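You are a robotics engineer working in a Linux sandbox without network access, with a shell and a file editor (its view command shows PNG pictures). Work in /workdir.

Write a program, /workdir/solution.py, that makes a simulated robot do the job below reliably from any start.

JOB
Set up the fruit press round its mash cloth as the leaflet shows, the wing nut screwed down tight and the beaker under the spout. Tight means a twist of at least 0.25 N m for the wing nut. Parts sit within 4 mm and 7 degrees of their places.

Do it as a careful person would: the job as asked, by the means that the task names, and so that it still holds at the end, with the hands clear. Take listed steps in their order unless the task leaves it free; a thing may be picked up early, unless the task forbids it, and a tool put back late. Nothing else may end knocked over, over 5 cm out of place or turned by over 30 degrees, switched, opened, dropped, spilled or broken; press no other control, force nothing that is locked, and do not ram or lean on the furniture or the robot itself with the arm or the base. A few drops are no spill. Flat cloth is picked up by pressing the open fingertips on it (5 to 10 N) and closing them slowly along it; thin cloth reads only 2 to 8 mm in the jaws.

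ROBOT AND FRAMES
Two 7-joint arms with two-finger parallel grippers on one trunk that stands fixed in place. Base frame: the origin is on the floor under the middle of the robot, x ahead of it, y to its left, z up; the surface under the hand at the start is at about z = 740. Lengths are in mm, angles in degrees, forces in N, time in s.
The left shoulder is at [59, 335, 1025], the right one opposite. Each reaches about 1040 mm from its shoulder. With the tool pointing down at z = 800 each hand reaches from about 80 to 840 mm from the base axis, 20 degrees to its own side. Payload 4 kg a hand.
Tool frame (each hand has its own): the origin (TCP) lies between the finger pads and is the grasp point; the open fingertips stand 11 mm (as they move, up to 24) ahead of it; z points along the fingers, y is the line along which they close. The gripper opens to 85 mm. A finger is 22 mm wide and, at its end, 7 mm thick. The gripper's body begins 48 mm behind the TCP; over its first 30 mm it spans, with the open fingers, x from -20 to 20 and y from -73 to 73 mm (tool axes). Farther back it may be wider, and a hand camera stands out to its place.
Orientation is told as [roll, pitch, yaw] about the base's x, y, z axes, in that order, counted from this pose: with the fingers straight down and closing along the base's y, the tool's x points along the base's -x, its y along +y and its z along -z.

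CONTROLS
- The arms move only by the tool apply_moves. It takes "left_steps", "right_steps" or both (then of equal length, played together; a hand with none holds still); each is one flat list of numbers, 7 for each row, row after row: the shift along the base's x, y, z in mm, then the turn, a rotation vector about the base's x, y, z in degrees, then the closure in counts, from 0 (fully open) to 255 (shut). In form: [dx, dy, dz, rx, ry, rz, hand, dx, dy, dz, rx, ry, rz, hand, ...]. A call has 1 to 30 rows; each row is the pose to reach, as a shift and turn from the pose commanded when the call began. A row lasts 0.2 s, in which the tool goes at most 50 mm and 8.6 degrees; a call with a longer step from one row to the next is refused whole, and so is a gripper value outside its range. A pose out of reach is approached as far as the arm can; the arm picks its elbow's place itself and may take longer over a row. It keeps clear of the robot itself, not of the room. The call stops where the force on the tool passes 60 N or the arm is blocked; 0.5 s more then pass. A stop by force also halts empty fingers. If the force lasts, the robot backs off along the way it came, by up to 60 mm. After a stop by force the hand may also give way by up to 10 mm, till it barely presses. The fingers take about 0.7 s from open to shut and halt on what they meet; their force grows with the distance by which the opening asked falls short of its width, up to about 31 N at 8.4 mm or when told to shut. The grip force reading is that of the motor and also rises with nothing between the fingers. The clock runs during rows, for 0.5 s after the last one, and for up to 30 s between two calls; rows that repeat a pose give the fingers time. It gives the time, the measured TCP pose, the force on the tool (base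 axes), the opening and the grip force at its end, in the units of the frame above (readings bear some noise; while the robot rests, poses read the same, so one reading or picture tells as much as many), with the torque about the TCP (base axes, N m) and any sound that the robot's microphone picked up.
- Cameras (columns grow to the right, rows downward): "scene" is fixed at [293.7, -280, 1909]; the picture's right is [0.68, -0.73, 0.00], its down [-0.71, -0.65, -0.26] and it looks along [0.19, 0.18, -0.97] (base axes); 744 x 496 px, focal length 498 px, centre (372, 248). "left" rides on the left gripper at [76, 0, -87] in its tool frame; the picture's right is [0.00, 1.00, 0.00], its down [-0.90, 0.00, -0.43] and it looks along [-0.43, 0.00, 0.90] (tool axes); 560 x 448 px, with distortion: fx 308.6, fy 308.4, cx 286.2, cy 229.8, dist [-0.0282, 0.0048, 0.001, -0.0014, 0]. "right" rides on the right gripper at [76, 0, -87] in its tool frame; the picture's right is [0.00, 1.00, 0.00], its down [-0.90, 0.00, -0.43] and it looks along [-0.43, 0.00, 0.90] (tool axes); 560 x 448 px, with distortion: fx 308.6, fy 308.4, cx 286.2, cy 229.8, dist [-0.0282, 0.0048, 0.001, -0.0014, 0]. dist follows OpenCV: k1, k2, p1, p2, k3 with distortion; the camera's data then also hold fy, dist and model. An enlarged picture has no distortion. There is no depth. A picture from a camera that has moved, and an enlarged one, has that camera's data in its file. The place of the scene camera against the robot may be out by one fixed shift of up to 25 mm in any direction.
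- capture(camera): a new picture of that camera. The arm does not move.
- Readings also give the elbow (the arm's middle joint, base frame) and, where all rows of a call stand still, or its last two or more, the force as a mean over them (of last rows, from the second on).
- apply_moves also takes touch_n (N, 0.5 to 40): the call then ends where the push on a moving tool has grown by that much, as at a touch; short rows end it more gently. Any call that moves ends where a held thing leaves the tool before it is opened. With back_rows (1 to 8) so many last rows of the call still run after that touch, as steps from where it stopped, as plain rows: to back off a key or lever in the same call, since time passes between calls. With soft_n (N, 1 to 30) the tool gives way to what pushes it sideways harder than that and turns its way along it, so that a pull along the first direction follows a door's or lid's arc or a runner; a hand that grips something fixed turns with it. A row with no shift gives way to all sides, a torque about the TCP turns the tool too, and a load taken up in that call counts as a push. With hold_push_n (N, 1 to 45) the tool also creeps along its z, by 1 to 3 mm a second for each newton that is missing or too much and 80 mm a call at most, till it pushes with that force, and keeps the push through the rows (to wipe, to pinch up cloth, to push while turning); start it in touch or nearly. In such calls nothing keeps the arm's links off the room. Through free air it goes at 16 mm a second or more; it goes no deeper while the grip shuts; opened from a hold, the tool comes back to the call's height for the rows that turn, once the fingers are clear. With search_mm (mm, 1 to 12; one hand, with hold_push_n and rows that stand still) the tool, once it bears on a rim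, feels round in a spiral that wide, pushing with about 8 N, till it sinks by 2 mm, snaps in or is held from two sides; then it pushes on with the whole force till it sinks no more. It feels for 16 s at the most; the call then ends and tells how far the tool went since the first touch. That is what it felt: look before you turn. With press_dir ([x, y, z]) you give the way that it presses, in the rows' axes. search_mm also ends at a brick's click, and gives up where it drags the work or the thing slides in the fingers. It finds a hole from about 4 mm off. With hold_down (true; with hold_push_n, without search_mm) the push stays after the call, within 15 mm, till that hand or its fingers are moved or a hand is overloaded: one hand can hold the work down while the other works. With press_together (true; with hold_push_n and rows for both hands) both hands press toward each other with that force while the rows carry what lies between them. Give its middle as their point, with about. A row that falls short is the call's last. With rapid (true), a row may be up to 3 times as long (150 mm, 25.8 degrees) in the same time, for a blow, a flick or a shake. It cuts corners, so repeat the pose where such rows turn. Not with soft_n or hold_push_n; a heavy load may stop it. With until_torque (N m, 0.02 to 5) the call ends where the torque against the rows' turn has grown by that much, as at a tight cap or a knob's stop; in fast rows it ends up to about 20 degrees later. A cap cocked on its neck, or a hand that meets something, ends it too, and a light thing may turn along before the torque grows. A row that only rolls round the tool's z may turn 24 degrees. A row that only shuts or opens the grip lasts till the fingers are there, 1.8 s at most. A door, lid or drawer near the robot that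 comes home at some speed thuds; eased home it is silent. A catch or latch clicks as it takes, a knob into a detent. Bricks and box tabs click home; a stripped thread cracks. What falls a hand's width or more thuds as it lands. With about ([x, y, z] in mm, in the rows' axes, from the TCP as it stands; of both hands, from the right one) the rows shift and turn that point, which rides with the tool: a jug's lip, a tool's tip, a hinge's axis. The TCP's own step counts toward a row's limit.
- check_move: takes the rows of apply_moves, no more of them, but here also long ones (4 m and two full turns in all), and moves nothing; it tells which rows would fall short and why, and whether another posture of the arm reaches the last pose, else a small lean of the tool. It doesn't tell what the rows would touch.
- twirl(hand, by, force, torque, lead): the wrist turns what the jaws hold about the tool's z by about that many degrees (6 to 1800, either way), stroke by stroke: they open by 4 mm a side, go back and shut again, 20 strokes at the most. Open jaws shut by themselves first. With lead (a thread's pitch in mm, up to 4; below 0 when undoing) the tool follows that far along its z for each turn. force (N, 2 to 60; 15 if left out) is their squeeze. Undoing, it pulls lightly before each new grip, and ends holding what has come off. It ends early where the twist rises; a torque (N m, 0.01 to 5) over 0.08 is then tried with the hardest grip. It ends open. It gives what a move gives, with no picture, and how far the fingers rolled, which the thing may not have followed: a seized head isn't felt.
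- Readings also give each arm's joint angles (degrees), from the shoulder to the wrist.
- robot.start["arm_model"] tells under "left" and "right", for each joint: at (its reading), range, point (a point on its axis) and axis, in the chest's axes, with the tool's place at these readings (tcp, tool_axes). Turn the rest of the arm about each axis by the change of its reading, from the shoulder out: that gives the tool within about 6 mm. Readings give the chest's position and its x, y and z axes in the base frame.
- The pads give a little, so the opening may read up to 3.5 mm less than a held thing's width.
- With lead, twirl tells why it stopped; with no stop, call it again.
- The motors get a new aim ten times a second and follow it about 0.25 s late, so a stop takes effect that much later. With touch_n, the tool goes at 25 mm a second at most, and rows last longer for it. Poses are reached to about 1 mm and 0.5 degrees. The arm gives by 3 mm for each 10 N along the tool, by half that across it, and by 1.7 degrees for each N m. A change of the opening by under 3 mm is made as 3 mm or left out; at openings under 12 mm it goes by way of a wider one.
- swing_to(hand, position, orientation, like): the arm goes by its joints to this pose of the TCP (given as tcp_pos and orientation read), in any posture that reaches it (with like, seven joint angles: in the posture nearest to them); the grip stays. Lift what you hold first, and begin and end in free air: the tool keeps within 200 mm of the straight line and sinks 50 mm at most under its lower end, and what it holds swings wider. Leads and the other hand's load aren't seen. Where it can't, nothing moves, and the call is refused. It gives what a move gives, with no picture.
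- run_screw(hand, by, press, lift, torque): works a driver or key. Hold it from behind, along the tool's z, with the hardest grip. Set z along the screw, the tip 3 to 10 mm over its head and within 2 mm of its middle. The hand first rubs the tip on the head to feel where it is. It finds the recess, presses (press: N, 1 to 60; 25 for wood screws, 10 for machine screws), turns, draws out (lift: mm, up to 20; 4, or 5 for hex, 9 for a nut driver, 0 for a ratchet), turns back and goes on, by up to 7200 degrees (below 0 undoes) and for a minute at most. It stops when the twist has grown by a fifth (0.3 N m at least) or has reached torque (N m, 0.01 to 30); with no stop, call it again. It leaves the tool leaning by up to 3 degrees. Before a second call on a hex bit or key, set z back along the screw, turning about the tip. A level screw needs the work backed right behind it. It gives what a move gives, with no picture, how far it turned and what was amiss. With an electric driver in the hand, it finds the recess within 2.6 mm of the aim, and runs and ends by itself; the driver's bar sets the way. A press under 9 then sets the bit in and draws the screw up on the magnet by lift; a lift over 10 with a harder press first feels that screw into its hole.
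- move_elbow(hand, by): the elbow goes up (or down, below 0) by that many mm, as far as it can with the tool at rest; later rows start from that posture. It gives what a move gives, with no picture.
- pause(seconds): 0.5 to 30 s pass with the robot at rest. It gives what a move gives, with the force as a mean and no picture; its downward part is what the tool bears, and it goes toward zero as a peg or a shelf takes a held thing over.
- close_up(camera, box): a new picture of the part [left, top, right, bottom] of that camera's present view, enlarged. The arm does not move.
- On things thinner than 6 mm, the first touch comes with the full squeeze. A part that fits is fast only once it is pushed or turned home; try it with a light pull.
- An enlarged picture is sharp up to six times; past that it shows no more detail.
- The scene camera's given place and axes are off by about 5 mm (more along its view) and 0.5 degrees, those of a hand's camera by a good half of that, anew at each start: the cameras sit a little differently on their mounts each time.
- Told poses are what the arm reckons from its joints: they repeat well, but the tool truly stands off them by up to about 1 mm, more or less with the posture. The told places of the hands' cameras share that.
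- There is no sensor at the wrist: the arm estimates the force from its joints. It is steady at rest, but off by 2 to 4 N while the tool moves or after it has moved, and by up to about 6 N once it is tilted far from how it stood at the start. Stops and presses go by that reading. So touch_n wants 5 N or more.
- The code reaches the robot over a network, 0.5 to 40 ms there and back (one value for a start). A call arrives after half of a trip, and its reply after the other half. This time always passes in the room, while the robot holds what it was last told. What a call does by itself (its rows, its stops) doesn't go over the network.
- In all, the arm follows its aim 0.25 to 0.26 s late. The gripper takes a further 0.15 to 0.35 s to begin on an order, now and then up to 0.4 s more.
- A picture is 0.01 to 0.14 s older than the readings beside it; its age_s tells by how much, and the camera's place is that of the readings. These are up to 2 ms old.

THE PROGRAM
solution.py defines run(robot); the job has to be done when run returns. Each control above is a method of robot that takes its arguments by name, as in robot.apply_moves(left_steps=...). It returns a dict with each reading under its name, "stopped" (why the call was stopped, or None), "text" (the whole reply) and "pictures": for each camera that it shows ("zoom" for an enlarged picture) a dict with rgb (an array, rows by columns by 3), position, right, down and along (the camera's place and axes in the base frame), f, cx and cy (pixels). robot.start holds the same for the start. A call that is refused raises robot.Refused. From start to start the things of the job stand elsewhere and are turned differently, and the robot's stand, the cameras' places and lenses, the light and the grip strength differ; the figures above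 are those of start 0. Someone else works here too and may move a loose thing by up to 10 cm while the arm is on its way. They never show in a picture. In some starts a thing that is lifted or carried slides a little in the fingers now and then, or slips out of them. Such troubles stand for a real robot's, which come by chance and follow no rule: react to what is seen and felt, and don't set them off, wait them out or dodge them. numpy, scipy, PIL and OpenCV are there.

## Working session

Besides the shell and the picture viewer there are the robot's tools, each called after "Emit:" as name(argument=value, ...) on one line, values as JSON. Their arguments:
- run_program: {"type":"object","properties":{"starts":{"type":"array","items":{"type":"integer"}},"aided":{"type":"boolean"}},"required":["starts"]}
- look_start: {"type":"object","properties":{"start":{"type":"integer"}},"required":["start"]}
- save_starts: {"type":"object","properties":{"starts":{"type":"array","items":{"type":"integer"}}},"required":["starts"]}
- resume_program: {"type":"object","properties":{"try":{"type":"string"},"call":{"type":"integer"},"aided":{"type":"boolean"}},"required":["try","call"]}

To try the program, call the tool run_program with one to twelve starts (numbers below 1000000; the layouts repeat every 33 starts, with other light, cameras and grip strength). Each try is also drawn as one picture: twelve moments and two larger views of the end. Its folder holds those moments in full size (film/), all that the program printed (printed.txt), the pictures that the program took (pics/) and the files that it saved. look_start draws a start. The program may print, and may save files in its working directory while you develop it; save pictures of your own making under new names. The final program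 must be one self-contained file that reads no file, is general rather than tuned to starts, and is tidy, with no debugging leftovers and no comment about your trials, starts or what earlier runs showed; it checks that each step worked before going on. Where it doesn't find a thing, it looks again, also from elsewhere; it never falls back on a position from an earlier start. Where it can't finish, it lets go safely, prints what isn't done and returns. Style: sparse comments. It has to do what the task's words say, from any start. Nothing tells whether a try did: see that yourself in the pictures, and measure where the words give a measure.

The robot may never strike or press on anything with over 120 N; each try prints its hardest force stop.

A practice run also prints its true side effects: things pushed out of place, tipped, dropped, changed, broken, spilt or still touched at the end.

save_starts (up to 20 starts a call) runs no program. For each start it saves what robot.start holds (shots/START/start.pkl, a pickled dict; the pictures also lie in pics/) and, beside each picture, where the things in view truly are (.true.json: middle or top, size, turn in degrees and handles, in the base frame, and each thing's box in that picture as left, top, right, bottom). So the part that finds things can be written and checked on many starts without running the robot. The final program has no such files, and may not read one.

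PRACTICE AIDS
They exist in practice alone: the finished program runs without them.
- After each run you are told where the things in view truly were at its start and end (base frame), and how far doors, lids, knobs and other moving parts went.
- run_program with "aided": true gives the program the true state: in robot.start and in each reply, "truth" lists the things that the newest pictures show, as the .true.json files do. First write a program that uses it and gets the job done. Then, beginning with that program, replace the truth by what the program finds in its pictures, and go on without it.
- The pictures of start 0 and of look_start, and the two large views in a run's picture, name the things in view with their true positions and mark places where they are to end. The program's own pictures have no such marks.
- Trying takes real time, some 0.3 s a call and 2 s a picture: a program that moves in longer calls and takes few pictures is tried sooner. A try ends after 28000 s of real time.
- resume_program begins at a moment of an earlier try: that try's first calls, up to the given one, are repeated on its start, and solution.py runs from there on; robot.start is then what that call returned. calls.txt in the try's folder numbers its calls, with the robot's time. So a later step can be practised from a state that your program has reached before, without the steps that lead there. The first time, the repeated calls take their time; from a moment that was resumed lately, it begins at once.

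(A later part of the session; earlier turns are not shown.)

```bash
cd /workdir && cat src/40_plan.py src/45_places.py
```

```text
# ---------------------------------------------------------------- grips

class Grip:
    """A way to pinch a part: the tool's pose in the part's frame."""

    def __init__(self, pose, width, cost):
        self.pose, self.width, self.cost = pose, width, cost


def pinches(frame, width, face, anchors, cost=0.0, widest=None, by_corner=False):
    """Grips that close along the frame's y on a face (x0, x1, z0, z1), leaning every way about that line.

    With widest, the pads cover no more than that of the face's top edge, evenly about its middle.
    With by_corner, a corner of the pads reaches to the anchor, as it must for a part that lies flat.
    """
    x0, x1, z0, z1 = face
    spots = np.stack(np.meshgrid(np.linspace(x0, x1, 25), [0.0], np.linspace(z0, z1, 11)), -1).reshape(-1, 3)
    pad = np.mgrid[-11:11.1:0.5, 0:1, -37:0.1:0.5].reshape(3, -1).T
    area = (x1 - x0) * (z1 - z0)
    leans, bites = (range(24, 91, 6), [0]) if by_corner else (range(-176, 180, 8), (-1, 2, 5, 8))
    for (x, z), lean, bite in itertools.product(anchors, leans, bites):
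        tip = shift(x, 0, z) @ turn(y=lean) @ turn(y=180) @ shift(-11 * by_corner, 0, bite)
        if widest:
            covered = apply(tip, pad)
            covered = covered[covered[:, 2] < z1, 0]
            if not len(covered) or np.ptp(covered) > widest or abs(lean) > 70:
                continue
            tip = shift(-(covered.min() + covered.max()) / 2) @ tip
        local = apply(inverse(tip), spots)
        held = ((np.abs(local[:, 0]) < 11) & (local[:, 2] < 0) & (local[:, 2] > -37)).mean() * area / min(area, 280)
        for flip in (0, 180) if held > (0.18 if by_corner else 0.35) else ():
            yield Grip(frame @ tip @ turn(z=flip) @ shift(z=-fingertip(width)), width,
                       cost + 3 * max(1 - held, 0) ** 2 + abs(x) / 90)


@functools.lru_cache(maxsize=None)
def grips_of(kind, toppled):
    """The usual grips, and with toppled also those that turn a part over."""
    across, along = turn(z=90), (0, 12, -12, 22, -22, 29, -29)

    def stave(k):
        return turn(z=25.2 * k) @ shift(59.9) @ across

    usual = {
        BASKET: [(stave(k), 7, (-10, 10, 70, 92), [(0, 83), (0, 91)], 0.25 * k * k, 29) for k in range(-2, 3)],
        BOARD: [(shift(NOTCH) @ across, 14, (-40, 40, 12, 25), [(x, 19) for x in along])],
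        BLOCK: [(np.eye(4), 14, (-40, 40, 1.5, 18.5), [(x, 11) for x in along]),
                (across, 80, (-7, 7, 0, 20), [(0, 10)], 2.5)],
        PLATE: [(np.eye(4), 30, (-1, 1, 9, 20), [(0, 13)])],
        NUT: [(turn(z=yaw), 27.2, (-1, 1, 2, 18), [(0, 9)], abs(yaw) / 35) for yaw in (0, 25, -25)],
        STAPLE: [(across, 30, (-3, 3, 3, 16), [(0, 9)]), (np.eye(4), 6, (-15, 15, 4, 16), [(0, 10)], 0.8)],
        BEAKER: [(np.eye(4), 50, (-1, 1, 26, 49), [(0, 33), (6, 33), (-6, 33)]),
                 (shift(y=22.4), 7, (-8, 8, 36, 52), [(0, 42)], 2.0, 29)]}
    turning = {
        BASKET: [(stave(3 * k), 7, (-10, 10, 28, 68), [(4 * k, 48)]) for k in (1, -1)],
        BLOCK: [(across, 80, (-7, 7, 0, 20), [(-5, z) for z in (9, 13, 17, 21)], 0, None, True)],
        NUT: [(across, 79, (-4, 4, 24.5, 27), [(0, 25.7)]),
              (across, 79, (-4, 4, 24.5, 27), [(-0.5, 25.7), (-2, 25.7), (-2, 33)], 0, None, True)],
        STAPLE: [(across, 30, (-3, 3, 0, 16), [(-1.5, z) for z in (7, 9, 11, 13, 19)], 0, None, True)],
        BEAKER: [(across, 50, (-1, 1, 8, 44), [(0, 26)])]}
    families = usual[kind] + (turning.get(kind, []) if toppled else [])
    return [grip for family in families for grip in pinches(*family)]


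# ---------------------------------------------------------------- clearance and routes

ROOMY = 20.0


def clearance(side, poses, balls, things):
    """For each tool pose, how far the balls it carries and the forearm stay from the things and the table."""
    poses = np.asarray(poses)
    points = balls[:, :3] @ poses[:, :3, :3].transpose(0, 2, 1) + poses[:, None, :3, 3]
    wrist = poses[:, :3, 3] - HAND_LENGTH * poses[:, :3, 2]
    forearm = np.linspace(wrist, posture(side, poses)[4], 7, axis=1)
    points, radii = np.concatenate([points, forearm], 1), np.r_[balls[:, 3], np.full(7, 52.0)]
    x, y, z = np.moveaxis(points, 2, 0).astype(np.float32)
    gaps = np.minimum((z - radii).min(1) - TABLE, ROOMY)
    reach = (radii + ROOMY).astype(np.float32)
    for thing in things:
        corners = apply(thing.pose, thing.shape.corners).astype(np.float32)
        low, high = corners.min(0), corners.max(0)
        which, ball = np.nonzero((z < high[2] + reach) & (x > low[0] - reach) & (x < high[0] + reach)
                                 & (y > low[1] - reach) & (y < high[1] + reach))
        if len(which):
            distances = thing.shape.distance(apply(inverse(thing.pose), points[which, ball]))
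            np.minimum.at(gaps, which, distances - radii[ball] - (10 if thing.kind is LEAFLET else 0))
    return gaps


def hand_balls(gap, load=None, in_hand=None):
    balls = gripper_balls(round(min(gap, OPEN)))
    if load is None:
        return balls
    points = apply(in_hand, load.points[::max(1, len(load.points) // 250)])
    return np.r_[balls, np.c_[points, np.zeros(len(points))]]


def within_reach(side, course):
    """This course, drawn in toward the shoulder until the arm reaches it."""
    course = course.copy()
    inward = unit(SHOULDER[:2] * [1, side] - course[:2])
    while posture(side, from_course(side, course))[0][0] > 705 and course[0] > 300:
        course[:2] += 8 * inward
    return course


def plan_route(side, start, goal, balls, things, rng):
    """Courses from start to goal that keep in reach, clear of the things and well above the table."""
    ends = from_course(side, [start, goal])
    end_gaps, end_strain = clearance(side, ends, balls, things), strain(side, ends, True).max()

    def lowest(poses):
        return (poses[:, 2, :3] @ balls[:, :3].T - balls[:, 3]).min(1) + poses[:, 2, 3]

    def length(a, b):
        return np.abs((b - a) * [1, 1, 1, 1.5, 2, 2]).max(-1)

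    @functools.lru_cache(maxsize=None)
    def passable(i, j):
        poses = from_course(side, np.linspace(stops[i], stops[j], int(length(stops[i], stops[j]) / 12) + 2))
        if strain(side, poses, True).max() > max(1, end_strain + 0.02):
            return False
        away = poses[:, None, :3, 3] - ends[:, :3, 3]
        floor = (lowest(ends) - 12 + 0.8 * np.linalg.norm(away[..., :2], axis=2)).min(1)
        if (lowest(poses) < np.minimum(floor, TABLE + 100)).any():
            return False
        need = np.minimum((end_gaps - 1.5 + 0.06 * np.linalg.norm(away, axis=2)).min(1), 18)
        return all((clearance(side, poses[k::4], balls, things) >= need[k::4]).all() for k in range(min(4, len(poses))))

    def above(course, z):
        return within_reach(side, np.r_[course[:2], max(course[2], z), course[3:]])

    def somewhere():
        share = rng.choice([0, 1, rng.uniform()])
        course = start + share * (goal - start) + rng.normal(0, [1, 1, 0, 0.2, 0.08, 0.08]) * rng.uniform(0, 150)
        course[3] = np.clip(course[3], min(start[3], goal[3], 70), max(start[3], goal[3], 290))
        course[4:] *= rng.choice([1, rng.uniform()])
        return above(course, rng.uniform(850, 1180))

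    stops = [start, goal] + [above(course, z) for z in range(860, 1150, 35) for course in (start, goal)]
    for extra in (0, 40, 160):
        stops += [somewhere() for _ in range(extra)]
        costs = length(np.array(stops)[:, None], np.array(stops)) + 60
        blocked = [k for k in range(2, len(stops)) if not passable(k, k)]
        costs[blocked] = costs[:, blocked] = np.inf
        for _ in range(600):
            before = dijkstra(costs, indices=1, return_predecessors=True)[1]
            if before[0] < 0:
                break
            route = [0]
            while route[-1] != 1:
                route.append(int(before[route[-1]]))
            barred = next((leg for leg in zip(route, route[1:]) if not passable(*sorted(leg))), None)
            if barred is None:
                route = np.array(stops)[route]
                return route[np.r_[True, length(route[:-1], route[1:]) > 0.01]]
            costs[barred] = costs[barred[::-1]] = np.inf
    return None


# ---------------------------------------------------------------- choosing how to take a part and put it down

LIFT = 45.0


class Spot:
    """Where a part is to be put: poses that will do, the way in as shifts in the base frame, and what bears it."""

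    def __init__(self, poses, way_in, entry=((0, 0, 0),), place=None, support=None):
        self.poses, self.way_in = np.asarray(poses), np.asarray(way_in, float)
        self.entry = np.r_[self.way_in[-1:], entry]
        self.place, self.support = place, support
        self.support_pose = support and support.pose
        self.slack = 3.0 if support else 6.0

    def follow(self, goal):
        """One of the poses, moved as the support has moved since."""
        return self.support.pose @ inverse(self.support_pose) @ goal if self.support else goal

    def at_height(self, z):
        """The shift on the last stretch of the way in, at this height above the seat."""
        return np.array([*(np.interp(z, self.entry[::-1, 2], self.entry[::-1, k]) for k in (0, 1)), z])


def awkwardness(side, poses, shifts):
    """A cost for tool poses, also when shifted so; infinite where the arm should not try."""
    worst = np.max([strain(side, shift(*s) @ poses) for s in [(0, 0, 0), *shifts]], axis=0)
    lean = np.degrees(np.arccos(np.clip(-poses[..., 2, 2], -1, 1)))
    sight = poses[..., 2, :3] @ unit(LENS)
    cost = 1.8 * worst ** 2 + 1.5 * ramp(worst, 0.9, 1) + (lean / 55) ** 2 + 2 * ramp(-sight, -0.8, -0.3)
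    return np.where((worst < 1) & (lean < 70) & (side * poses[..., 1, 3] > -400), cost, np.inf)


def tightness(gap):
    return np.where(gap > 1.2, 1.2 * (1 - np.minimum(gap, 6) / 6) ** 2, np.inf)


def pick_opening(side, tool, width, things):
    """The opening with which to come down round a part, and a cost for how tight that is."""
    path = [raised(tool, dz) for dz in (0, 12, 25, LIFT)]
    options = [(tightness(clearance(side, path, hand_balls(width + 2 * slack), things).min()) + extra,
                min(width + 2 * slack, OPEN)) for slack, extra in ((9, 0), (4.5, 0.4))]
    return min(options)


def ways_out(tool):
    return [unit(UP - tool[:3, 2]), -tool[:3, 2], UP, unit(UP - 3 * tool[:3, 2] * [1, 1, 0])]


def way_out(side, tool, gap, things):
    """The shift that takes the open hand away from a part, and the least clearance on the way."""
    options = []
    for way in ways_out(tool):
        path = np.array([shift(*(d * way)) @ tool for d in (3, 7, 11, 15, 20, 25, 31, 42, 58)])
        if strain(side, path, True).max() < 1:
            gaps = clearance(side, path, hand_balls(gap), things)
            options.append((min(gaps.min(), 2.5) + 0.1 * np.minimum(gaps, 5).sum(), gaps.min(), 58 * way))
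    return max(options, key=lambda option: option[0])[1:] if options else (-1.0, 58 * UP)


def put_cost(side, kind, grip, pose, spot, things):
    tool = pose @ grip.pose
    corners = np.r_[spot.way_in, [[0, 0, 0]]]
    path = [shift(*s) @ tool for a, b in zip(corners, corners[1:]) for s in np.linspace(a, b, 3)]
    gap = clearance(side, path, hand_balls(grip.width), things).min()
    if gap > 1.2:
        gap = min(gap, 2.5 + way_out(side, tool, grip.width + 2 * spot.slack, things + [Thing(kind, pose)])[0],
                  clearance(side, [tool], hand_balls(grip.width + 2 * spot.slack), things)[0] + 1)
    return tightness(gap)


def best_goal(side, kind, grip, spot, things, bound=np.inf):
    """The cost of putting a part down with this grip, and the index of the best of the spot's poses."""
    return cheapest(awkwardness(side, spot.poses @ grip.pose, spot.way_in), bound,
                    lambda js: clearance(side, spot.poses[js] @ grip.pose,
                                         hand_balls(grip.width + 2 * spot.slack), things) + 1,
                    lambda j: put_cost(side, kind, grip, spot.poses[j], spot, things))


class Move:
    """A part, lying in the pose source, taken to a spot by one arm with one grip."""

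    def __init__(self, cost, thing, side, grip, source, spot):
        self.cost, self.thing, self.side, self.grip, self.source, self.spot = cost, thing, side, grip, source, spot


def choose_move(thing, spot, things, sides, bound=np.inf):
    """The best way to bring a thing to a spot in one go, or None; sides maps each arm's side to an extra cost."""
    grips = grips_of(thing.kind, thing.toppled or Thing(thing.kind, spot.poses[0]).toppled)
    poses = np.array([grip.pose for grip in grips])
    sources = thing.pose @ np.array(likenesses(thing.kind))
    others = [other for other in things if other is not thing]
    usable = np.flatnonzero(((spot.poses[:, None] @ poses)[..., 2, 2] < -0.3).any(0))
    queue = []
    for side, extra in sides.items():
        take = awkwardness(side, sources[:, None] @ poses[usable], [LIFT * UP])
        put = awkwardness(side, spot.poses[:, None] @ poses[usable], spot.way_in).min(0)
        for k in np.flatnonzero(np.isfinite(take.min(0) + put)):
            grip = grips[usable[k]]
            cost = extra + grip.cost + sum(1.5 for old in thing.bad_grips if np.abs(difference(old, grip.pose)).max() < 10)
            queue.append((cost + take[:, k].min() + put[k], cost, side, grip, take[:, k]))
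    best = None
    for least, cost, side, grip, take in sorted(queue, key=lambda entry: entry[0]):
        if least >= bound:
            break
        put, j = best_goal(side, thing.kind, grip, spot, others, bound - cost - take.min())
        if j is None:
            continue
        take, i = cheapest(take, bound - cost - put,
                           lambda js: clearance(side, sources[js] @ grip.pose, hand_balls(grip.width + 9), others),
                           lambda i: pick_opening(side, sources[i] @ grip.pose, grip.width, things)[0])
        if cost + put + take < bound:
            best = Move(cost + put + take, thing, side, grip, sources[i], spot)
            bound = best.cost - 0.1
    return best


def choose_way(thing, spots, things, sides, bound=np.inf):
    """The best move to any of these spots; the first is preferred."""
    best = None
    for spot in spots:
        best = choose_move(thing, spot, things, sides, min(bound, best.cost - 0.6 if best else np.inf)) or best
    return best


def cheapest(costs, bound, quick_gaps, full_cost):
    """The least sum under the bound of a known cost and one that is slow to find, and its index."""
    best = np.inf, None
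    hopeful = np.flatnonzero(costs < bound)
    if len(hopeful):
        for least, index in sorted(zip(costs[hopeful] + tightness(quick_gaps(hopeful)), hopeful)):
            if least >= min(bound, best[0] - 0.1):
                break
            best = min(best, (costs[index] + full_cost(index), index), key=lambda entry: entry[0])
    return best


def free_places(thing, things, count):
    """Places on the table, well apart, with room for this thing; the handiest first."""
    grid = np.mgrid[430:700:15, -540:541:15].reshape(2, -1).T
    taken = np.concatenate([apply(other.pose, other.shape.points[::3])[:, :2] for other in things if other is not thing])
    room = cKDTree(taken).query(grid)[0] - np.linalg.norm((thing.shape.corners - thing.shape.middle)[:, :2], axis=1).max()
    costs = np.linalg.norm(grid - [480, 0], axis=1) / 300 + 2 * (1 - ramp(room, 0, 50))
    places = []
    for k in np.argsort(costs):
        if room[k] > 8 and len(places) < count and all(np.linalg.norm(grid[k] - place) > 90 for place in places):
            places.append(grid[k])
    return places


def table_spots(thing, things, rests, count=5):
    """Spots at which a part can wait in these rests: one for each of a few free places and each heading."""
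    alike_turns = np.array(likenesses(thing.kind))
    return [Spot(shift(*place, TABLE) @ turn(z=yaw) @ rest @ alike_turns, [(0, 0, 40), (0, 0, 14)])
            for place in free_places(thing, things, count) for rest in rests
            for yaw in range(0, thing.kind.period if abs(rest[2, 2]) > 0.99 else 360, 30)]


def joined(spots):
    """A list with one spot that has the poses of all these, whose ways in are the same."""
    return [Spot(np.concatenate([spot.poses for spot in spots]), first.way_in, support=first.support)
            for first in spots[:1]]


def choose_detour(thing, stops, spots, things, sides, bound=np.inf):
    """The first of two moves that bring a thing to one of the spots by way of one of the stops, or None."""
    best, others = None, [other for other in things if other is not thing]
    for stop in stops:
        waiting = Thing(thing.kind, stop.poses[0])
        second = choose_way(waiting, spots, others + [waiting], dict.fromkeys(sides, 0), bound - 0.3)
        first = second and choose_move(thing, stop, things, sides, bound - second.cost)
        if first:
            best, bound = first, first.cost + second.cost - 0.2
    return best


# ---------------------------------------------------------------- the leaflet's places, in the base's frame

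class Place:
    """A part's pose in the press, its possible ways there through the air, and its way on while it slides in."""

    def __init__(self, name, kind, pose, ways_in, entry=((0, 0, 0),)):
        self.name, self.kind, self.pose = name, kind, pose
        self.ways_in, self.entry = np.array(ways_in, float), np.array(entry, float)

    def spots(self, press):
        turns = [turn(z=yaw) for yaw in range(0, 360, 15)] if self.kind is NUT else likenesses(self.kind)
        poses, axes = press.pose @ self.pose @ np.array(turns), press.pose[:3, :3].T
        return [Spot(poses, way_in @ axes, self.entry @ axes, self, press) for way_in in self.ways_in]


def pair(name, kind, pose, ways_in, entry=((0, 0, 0),)):
    """Two places opposite each other."""
    return [Place(name, kind, T @ pose, apply(T, ways_in), apply(T, entry)) for T in (turn(z=0), turn(z=180))]


LAYER = CLOTH_TOP + BATTEN_TOP - 6
NUT_SEAT = LAYER + 54
STEPS = [
    pair("basket half", BASKET, shift(z=TRAY_FLOOR), [[(out + 4, 0, 50), (out, 0, 22), (2.5, 0, 19)] for out in (30, 12)],
         [(2.5, 0, 9), (0.5, 0, 4), (0.3, 0, 0)]),
    pair("staple", STAPLE, shift(0, LUG_HOLE[1], TRAY_FLOOR + LUG_TOP), [[(0, out, 55), (0, 0, 27)] for out in (8, 0)]),
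    pair("half board", BOARD, shift(z=CLOTH_TOP), [[(out + 3, 0, 47), (out, 0, 30), (0.3, 0, 27)] for out in (25, 12)],
         [(0.3, 0, 20), (1.2, 0, 16), (1.2, 0, 7), (0.5, 0, 2)]),
    pair("lower block", BLOCK, shift(0, NOTCH, LAYER), [[(0, out, 35), (0, 0, 11)] for out in (16, 4)]),
    pair("upper block", BLOCK, shift(NOTCH, 0, LAYER + 14) @ turn(z=90), [[(out, 0, 35), (0, 0, 11)] for out in (16, 4)]),
    [Place("pressure plate", PLATE, shift(z=LAYER + 34), [[(0, 0, 62), (0, 0, 47)]])],
    [Place("wing nut", NUT, shift(z=SPINDLE_TOP - 12.5), [[(0, 0, 33), (0, 0, 18)]])],
    [Place("beaker", BEAKER, shift(*BEAKER_SPOT),
           [[(x, y, 32), (x, y, 6), (0, 0, 5)] for x, y in ((0, -19), (36, -4), (-36, -4))])]]


def misfit(place, pose):
    """How far, in mm and degrees, a part with this pose in the base's frame is from its place."""
    middle = shift(*place.kind.shape.middle)
    steps = np.array([difference(place.pose @ same @ middle, pose @ middle) for same in likenesses(place.kind)])
    if place.kind in (PLATE, NUT, BEAKER):
        steps = np.array([[*steps[0, :3], tilt(pose), 0, 0]])
    if place.kind is NUT:
        steps[:, 2] -= steps[:, 2].clip(NUT_SEAT - place.pose[2, 3], 0)
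    return min(np.linalg.norm(steps.reshape(-1, 2, 3), axis=2), key=sum)
```

```bash
cd /workdir && cat src/50_rig.py src/60_scene.py
```

```text
# ---------------------------------------------------------------- the robot's controls

TURNS_COUNT = np.array([1, 1, 1, 3, 3, 3])  # a degree weighs as much as 3 mm


class Setback(Exception):
    """Something did not go as meant; the step is begun afresh."""


class Misfit(Setback):
    """A part has been tried in its place in vain."""


class Arm:
    """One arm with its gripper and camera."""

    def __init__(self, rig, name):
        self.rig, self.name, self.side = rig, name, SIDES[name]
        self.camera = Camera()
        self.closure = 0
        self.aim = self.pose
        self.load = self.hold = self.grip = self.view = None
        self.parked = False

    def reading(self, what):
        return self.rig.readings[f"{self.name}_{what}"]

    @property
    def pose(self):
        pose = shift(*self.reading("tcp_pos"))
        pose[:3, :3] = Rotation.from_euler("xyz", self.reading("orientation"), degrees=True).as_matrix() @ DOWNWARD
        return pose

    @property
    def gap(self):
        return self.reading("finger_gap")

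    @property
    def holding(self):
        return self.load is not None and self.gap > self.grip.width - 3.5

    force = property(lambda self: np.array(self.reading("force")))  # dev

    @property
    def course(self):
        return to_course(self.side, self.pose, self.reading("joint angles")[6])

    def rows(self, poses):
        rows, last = [], np.zeros(3)
        for pose in poses:
            step = difference(self.aim, pose)
            other = step[3:] - 360 * unit(step[3:])
            last = min(step[3:], other, key=lambda r: np.linalg.norm(r - last))
            rows += [*step[:3], *last, self.closure]
        return {f"{self.name}_steps": [round(float(v), 3) for v in rows]}

    def play(self, poses, **options):
        """Runs through the poses, one a row; tells why it ended early, or None."""
        for first in range(0, len(poses), 30):
            chunk = poses[first:first + 30]
            reply = self.rig.call("apply_moves", **self.rows(chunk), **options)
            trouble = reply["stopped"] or ("out of reach" if "out of reach" in reply["text"] else None)
            self.aim = self.halted_on([self.aim] + list(chunk), trouble) if trouble else chunk[-1]
            if trouble and "left the tool" in trouble and self.load is None:
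                return self.play(self.still_ahead(poses[first:]), **options)
            if trouble:
                return trouble
        return None

    def still_ahead(self, poses):
        return poses[int(np.argmin([np.linalg.norm(difference(self.aim, pose) * TURNS_COUNT) for pose in poses])):]

    def feel(self, poses, force):
        """Like play, but ends at a touch; as the force reading may jump in free air, a touch has to come twice."""
        last = np.full(3, np.inf)
        while True:
            trouble = self.play(poses, touch_n=force)
            if not trouble or "as much as was asked" not in trouble or np.linalg.norm(self.pose[:3, 3] - last) < 3:
                return trouble
            last, poses = self.pose[:3, 3], self.still_ahead(poses)

    def take_bearing(self):
        """In free air the tool is on average where it was sent, so the readings correct the reckoned aim."""
        lag = difference(self.aim, self.pose)
        self.aim = moved(self.aim, lag * (0.3 if (np.abs(lag) < [1.6, 1.6, 1.6, 1, 1, 1]).all() else 0.8))

    @property
    def wound_up(self):
        _, lift, twist = self.reading("joint angles")[:3]
        return abs(twist) > 105 or abs(twist) > 50 and lift < 3

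    def lift_elbow(self):
        """The routes are planned for an elbow that is up."""
        sag = posture(self.side, self.pose)[4][2] - self.reading("elbow")[2]
        if sag > 25 and not self.wound_up:
            self.rig.call("move_elbow", hand=self.name, by=float(sag))
            note("elbow", round(sag), self.reading("joint angles"), difference(self.aim, self.pose), self.rig.readings["clock"])  # dev

    def ease_joints(self):
        """Frees an arm that has run into the ends of its joints."""
        last_joint = self.reading("joint angles")[6]
        if abs(last_joint) > 168:
            self.glide(self.aim @ turn(z=-25 * self.side * np.sign(last_joint)), 10)
        self.rig.call("move_elbow", hand=self.name, by=150.0)

    def unwind(self):
        """Swings into the plain posture for the present pose."""
        _, roll, bend, spin, _ = posture(self.side, self.pose)
        like = [-self.side * bearing(self.side, self.pose[:3, 3]), 25, 0, 85, roll, bend, spin]
        self.rig.call("swing_to", hand=self.name, position=self.reading("tcp_pos"),
                      orientation=self.reading("orientation"), like=[float(angle) for angle in like])
        note("unwind", self.reading("joint angles"), difference(self.aim, self.pose), self.rig.readings["clock"])  # dev
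        self.aim = self.pose

    def halted_on(self, poses, trouble):
        """After a stop the commanded pose lies on the line of the row in which it came."""
        row = re.search(r"row (\d+)", trouble)
        if row and 0 < int(row[1]) < len(poses):
            weights = TURNS_COUNT ** 2
            for k in range(int(row[1]), 0, -1):
                line = difference(poses[k - 1], poses[k])
                if line @ line > 0.01:
                    share = (difference(poses[k - 1], self.pose) * weights) @ line / ((line * weights) @ line)
                    aim = moved(poses[k - 1], share * line)
                    return aim if np.abs(difference(aim, self.pose)).max() < 3 else self.pose
        return self.pose

    def paced(self, courses, speed):
        """Rows through these courses that start and end gently."""
        poses = []
        for a, b in zip(courses, courses[1:]):
            fine = from_course(self.side, np.linspace(a, b, 9))
            steps = np.array([difference(p, q) for p, q in zip(fine, fine[1:])])
            count = 8 * max(np.linalg.norm(steps[:, :3], axis=1).max() / speed,
                            np.linalg.norm(steps[:, 3:], axis=1).max() / min(8.0, speed / 3))
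            pace = np.minimum(np.arange(1, np.ceil(count) + 3), np.arange(np.ceil(count) + 2, 0, -1)).clip(0, 3)
            while pace.sum() < 3 * count:
                pace = np.insert(pace, len(pace) // 2, min(3, pace.max() + 1))
            share = np.cumsum(pace) / pace.sum()
            poses += list(from_course(self.side, a + share[:, None] * (b - a)))
        return poses

    def glide(self, goal, speed, touch=None):
        """A short straight move; speed in mm a row."""
        step = difference(self.aim, goal)
        count = int(np.ceil(max(np.linalg.norm(step[:3]) / speed, np.linalg.norm(step[3:]) / 6, 1)))
        poses = [moved(self.aim, step * (i + 1) / count) for i in range(count)] + [goal]
        return self.feel(poses, touch) if touch else self.play(poses)

    def ask_gap(self, gap):
        """The opening that goes with the next rows."""
        self.closure = int(np.clip(round((OPEN - gap) / 0.334), 0, 255))

    def set_gap(self, gap):
        self.ask_gap(gap)
        return self.play([self.aim] * 2)

    def look(self, at=None, radius=0.0):
        """A picture of the hand's camera; enlarged round a ball if one is given."""
        if at is None:
            picture = self.rig.robot.capture(camera=self.name)["pictures"][self.name]
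        else:
            whole = self.view
            size = np.clip(2 * radius * whole.scale(at), 120, whole.height) * np.array([1.25, 1])
            corner = np.clip(whole.project(at) - size / 2, 0, [whole.width, whole.height] - size)
            box = [int(v) for v in np.r_[corner, corner + size]]
            picture = self.rig.robot.close_up(camera=self.name, box=box)["pictures"]["zoom"]
        view = View(picture, self.camera)
        self.camera.tool_offsets.append(inverse(view.told) @ self.pose)
        view.tool = view.told @ self.camera.tool
        view.screens.append((gripper_shape(round(self.gap)), view.tool, 1.5))
        if at is None:
            self.view = view
        return view


class Rig:
    def __init__(self, robot):
        self.robot = robot
        self.readings = robot.start
        self.arms = [Arm(self, name) for name in SIDES]

    def call(self, control, **arguments):
        try:
            self.readings = getattr(self.robot, control)(**arguments)
        except self.robot.Refused as refusal:
            raise Setback(f"{control} was refused: {refusal}") from refusal
        return self.readings


# ---------------------------------------------------------------- getting about and knowing where things are

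STEADY = np.array([2.0, 2.0, 0.3, 0.06, 0.06, 0.5])
SEATED = np.array([2.0, 2.0, 2.0, 3.0, 3.0, 3.0])
LEVEL = np.array([2.0, 2.0, 0.2, 0.2, 0.2, 3.0])


class Workplace:
    """The two arms and what is known of the things on the table."""

    def __init__(self, robot):
        self.rig = Rig(robot)
        self.arms = {arm.side: arm for arm in self.rig.arms}
        self.things = [Thing(UNSEEN, shift(z=TABLE))]
        self.rng = np.random.default_rng(0)
        self.focus = None

    def of_kind(self, kind):
        return [thing for thing in self.things if thing.kind is kind]

    @property
    def base(self):
        return self.of_kind(BASE)[0]

    @property
    def assembly(self):
        return [thing for thing in self.things if thing.kind is BASE or thing.place]

    @property
    def solid_things(self):
        return [thing for thing in self.things if thing.kind is not UNSEEN]

    def on_press(self, thing):
        x, y, _ = apply(inverse(self.base.pose) @ thing.pose, thing.shape.middle)
        return abs(x) < 115 and -165 < y < 110

    def free_slots(self):
        slots = [holder.pose @ shift(x, 0, 30.3) for holder in self.of_kind(HOLDER) for x in (-32, 32)]
        return [slot for slot in slots if not any(alike(STAPLE, slot, other.pose) for other in self.of_kind(STAPLE))]

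    def stands(self, thing):
        """Spots at which a part can wait upright."""
        if thing.kind is not STAPLE:
            return table_spots(thing, self.things, thing.kind.rests[:1])
        return [Spot(raised(slot, 4) @ np.array(likenesses(STAPLE)), [(0, 0, 46), (0, 0, 23)], support=holder)
                for holder in self.of_kind(HOLDER) for slot in self.free_slots()]

    def beds(self, thing):
        """Spots at which a part can wait on its side."""
        return table_spots(thing, self.things, thing.kind.rests[1:2], 3)

    def park(self, arm):
        if not arm.parked:
            self.go(arm, tool_pose((400, 570 * arm.side, 1080), 140 * arm.side))
            arm.parked = True
        if arm.wound_up:
            arm.unwind()

    def travel(self, arm, pose):
        self.park(self.arms[-arm.side])
        if arm.wound_up:
            self.park(arm)
        self.go(arm, pose)

    def go(self, arm, pose):
        balls = hand_balls(arm.gap, arm.load and arm.load.shape, arm.hold)
        obstacles = [thing for thing in self.things if thing is not arm.load]
        route = plan_route(arm.side, arm.course, to_course(arm.side, pose), balls, obstacles, self.rng)
        if route is None:
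            raise Setback("no clear way for the arm")
        arm.parked = False
        trouble = arm.play(arm.paced(route, 32 if arm.load else 45) + [pose])
        note(f"    go {arm.name} {arm.reading('joint angles')} {self.rig.readings['clock']}")  # dev
        if trouble == "out of reach":
            arm.ease_joints()
        if trouble:
            raise Setback(f"the arm was stopped: {trouble}")
        arm.lift_elbow()
        arm.take_bearing()

    def viewpoints(self, arm, target, distance, spin=180.0, slant=0.0):
        """Poses from which the hand can look at the target, those nearest this spin and slant first."""
        angles = np.array(list(itertools.product(range(0, 360, 15), range(45, 140, 9))))
        poses = np.array([viewpoint(target, distance, *pair) for pair in angles])
        strains = strain(arm.side, poses)
        spins = 180 - arm.side * posture(arm.side, poses)[3]
        costs = np.abs(spins - spin) / 50 + np.abs(np.abs(angles[:, 1] - 90) - slant) / 15 + strains ** 2
        order = [k for k in np.argsort(costs) if strains[k] < 0.85 and arm.side * poses[k, 1, 3] > -330][:40]
        if not order:
            return []
        balls = hand_balls(OPEN, arm.load and arm.load.shape, arm.hold)
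        gaps = clearance(arm.side, poses[order], balls, [thing for thing in self.things if thing is not arm.load])
        return poses[order][gaps >= ROOMY - 1]

    def look_at(self, arm, target, distance, spin=180.0, slant=0.0):
        """A list with a view of the target, empty if the arm cannot get one."""
        for pose in self.viewpoints(arm, np.asarray(target, float), distance, spin, slant)[:3]:
            try:
                self.travel(arm, pose)
                return [arm.look()]
            except Setback:
                arm.aim = arm.pose
        return []

    def table_views(self, variant=0):
        views = []
        for arm in self.arms.values():
            for x, y, spin in ((470, 440, 180), (750, 400, 130), (790, 110, 200), (470, 130, 250)):
                spin = 180 + arm.side * wrap(spin - 180 + 110 * variant, 280)
                views += self.look_at(arm, (x, arm.side * y, TABLE), 450, spin, 12 * (variant % 3))
        for view in views:
            view.learn_cast()
        return views

    def base_views(self, arms):
        return [view for arm in arms for spin in (100, 0, -100)
                for view in self.look_at(arm, self.base.pose[:3, 3] + 110 * UP, 330, 180 + arm.side * spin, 25)]

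    def missing(self, kind):
        return kind.count - len(self.of_kind(kind))

    def colours_of(self, views, thing):
        screens = [other for other in self.solid_things if not (thing.kind is STAPLE and other.kind is HOLDER)]
        return colour_fit(views, thing.kind, thing.pose, screens_of(screens, thing))

    def find_loose(self, views, toppled):
        for kind in LOOSE:
            self.things += find(views, kind, self.missing(kind), self.solid_things, kind.rests[:None if toppled else 1])
        for staple in (Thing(STAPLE, slot) for slot in self.free_slots()):
            if self.missing(STAPLE) and self.colours_of(views, staple)[0] > 0.15:
                self.things.append(staple)
        if toppled:
            self.things += find(views, STAPLE, self.missing(STAPLE), self.solid_things, STAPLE.rests[1:])

    def refresh(self, views):
        """Forgets the loose things that these views show to be gone, and finds those that are missing."""
        for thing in list(self.things):
            if thing.kind in (STAPLE, *LOOSE) and not self.on_press(thing) and self.colours_of(views, thing)[1] > 0.5:
                in_slot = thing.kind is STAPLE and not thing.toppled
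                fit = 1.0 if in_slot else settle(views, thing, screens_of(self.things, thing))
                if fit * self.colours_of(views, thing)[0] < 0.7 * thing.kind.least_score:
                    note(f"gone: {thing.kind.name} {thing.pose[:3, 3]} e{fit:.2f} c{self.colours_of(views, thing)}")  # dev
                    self.things.remove(thing)
        self.find_loose(views, True)

    def check_assembly(self, views, but=None):
        """Lets the map follow any shift of the press over the table that these views show."""
        parts = [thing for thing in self.assembly if thing is not but]
        frame = self.base.pose @ shift(z=CLOTH_TOP)
        motion, fit = refine(views, parts, STEADY, screens_of([t for t in self.things if t not in parts]), frame, 2.5)
        step = difference(frame, motion @ frame)
        note(f"  assembly {step} e{fit:.2f}")  # dev
        if fit < 0.25:
            raise Setback("the press is not where it was")
        level = moved(frame, step * [1, 1, 0, 0, 0, 1]) @ inverse(frame)
        for thing in parts:
            thing.pose = level @ thing.pose

    def find_press(self, views):
        """Follows the press even if it has been moved a long way."""
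        found, screens = Thing(BASE, self.base.pose), screens_of(self.assembly, self.base)
        fit = settle(views, found, screens)
        if fit < 0.45:
            far = Thing(BASE, self.base.pose)
            sweep_table(views, far, screens, 110, 36, 5.0)
            found = far if settle(views, far, [], reach=6) > fit else found
        motion = found.pose @ inverse(self.base.pose)
        for thing in self.assembly:
            thing.pose = motion @ thing.pose
        self.check_assembly(views)

    def inspect(self, views, thing, place):
        """Fits a part that should be in this place to the views; tells whether it is there."""
        screens, meant, options = screens_of(self.things, thing), thing.pose, []
        for thing.pose, spread, doubt in ((meant, LEVEL, 0), (meant, SEATED, 0.1 / len(views) ** 2)):
            options.append((settle(views, thing, screens, spread, 2.5) - doubt, thing.pose))
        fit, thing.pose = max(options, key=lambda option: option[0])
        distance, angle = misfit(place, inverse(self.base.pose) @ thing.pose)
        sketch(views, self.assembly + [thing], "verify")  # dev
        note(f"VERIFY {place.name} {distance:.1f} mm {angle:.1f} deg e{options[0][0]:.2f}/{options[1][0]:.2f}")  # dev
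        return fit > 0.35 and distance < 3.2 and angle < 5.5

    def look_again(self, arm, near, everywhere):
        views = [view for spin in (130, 230) for view in self.look_at(arm, np.r_[near[:2], TABLE], 380, spin, 10)]
        self.refresh(views)
        for variant in range(3):
            if any(self.missing(kind) for kind in (STAPLE, *LOOSE)) or everywhere and variant == 0:
                self.refresh(self.table_views(variant))

    def find_rest(self, views):
        if self.missing(LEAFLET):
            self.things += find_leaflet(views, self.solid_things)
        self.find_loose(views, False)

    def survey(self):
        """Finds everything and learns how the hand cameras sit."""
        views = []
        for variant in range(3):
            views += self.table_views(variant)
            self.things += find(views, BASE, 1, [], BASE.rests)
            if not self.missing(BASE):
                break
        else:
            raise Setback("the press base is not in sight")
        views += self.base_views(self.rig.arms[::-1])
        calibrate(views, [self.base], 18)
        self.find_rest(views)
        calibrate(views, [thing for thing in self.solid_things if thing.kind not in (LEAFLET, STAPLE)])
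        for variant in range(3):
            if any(self.missing(kind) for kind in (LEAFLET, STAPLE, *LOOSE)):
                self.find_rest(self.table_views(variant) if variant else views)
        self.things = self.solid_things
        for arm in self.arms.values():  # dev
            note(arm.name, difference(np.eye(4), arm.camera.mount))  # dev
        for thing in self.things:  # dev
            note(thing.kind.name, thing.pose[:3, 3].round(1), round(heading(thing.pose), 1), round(tilt(thing.pose), 2))  # dev
```

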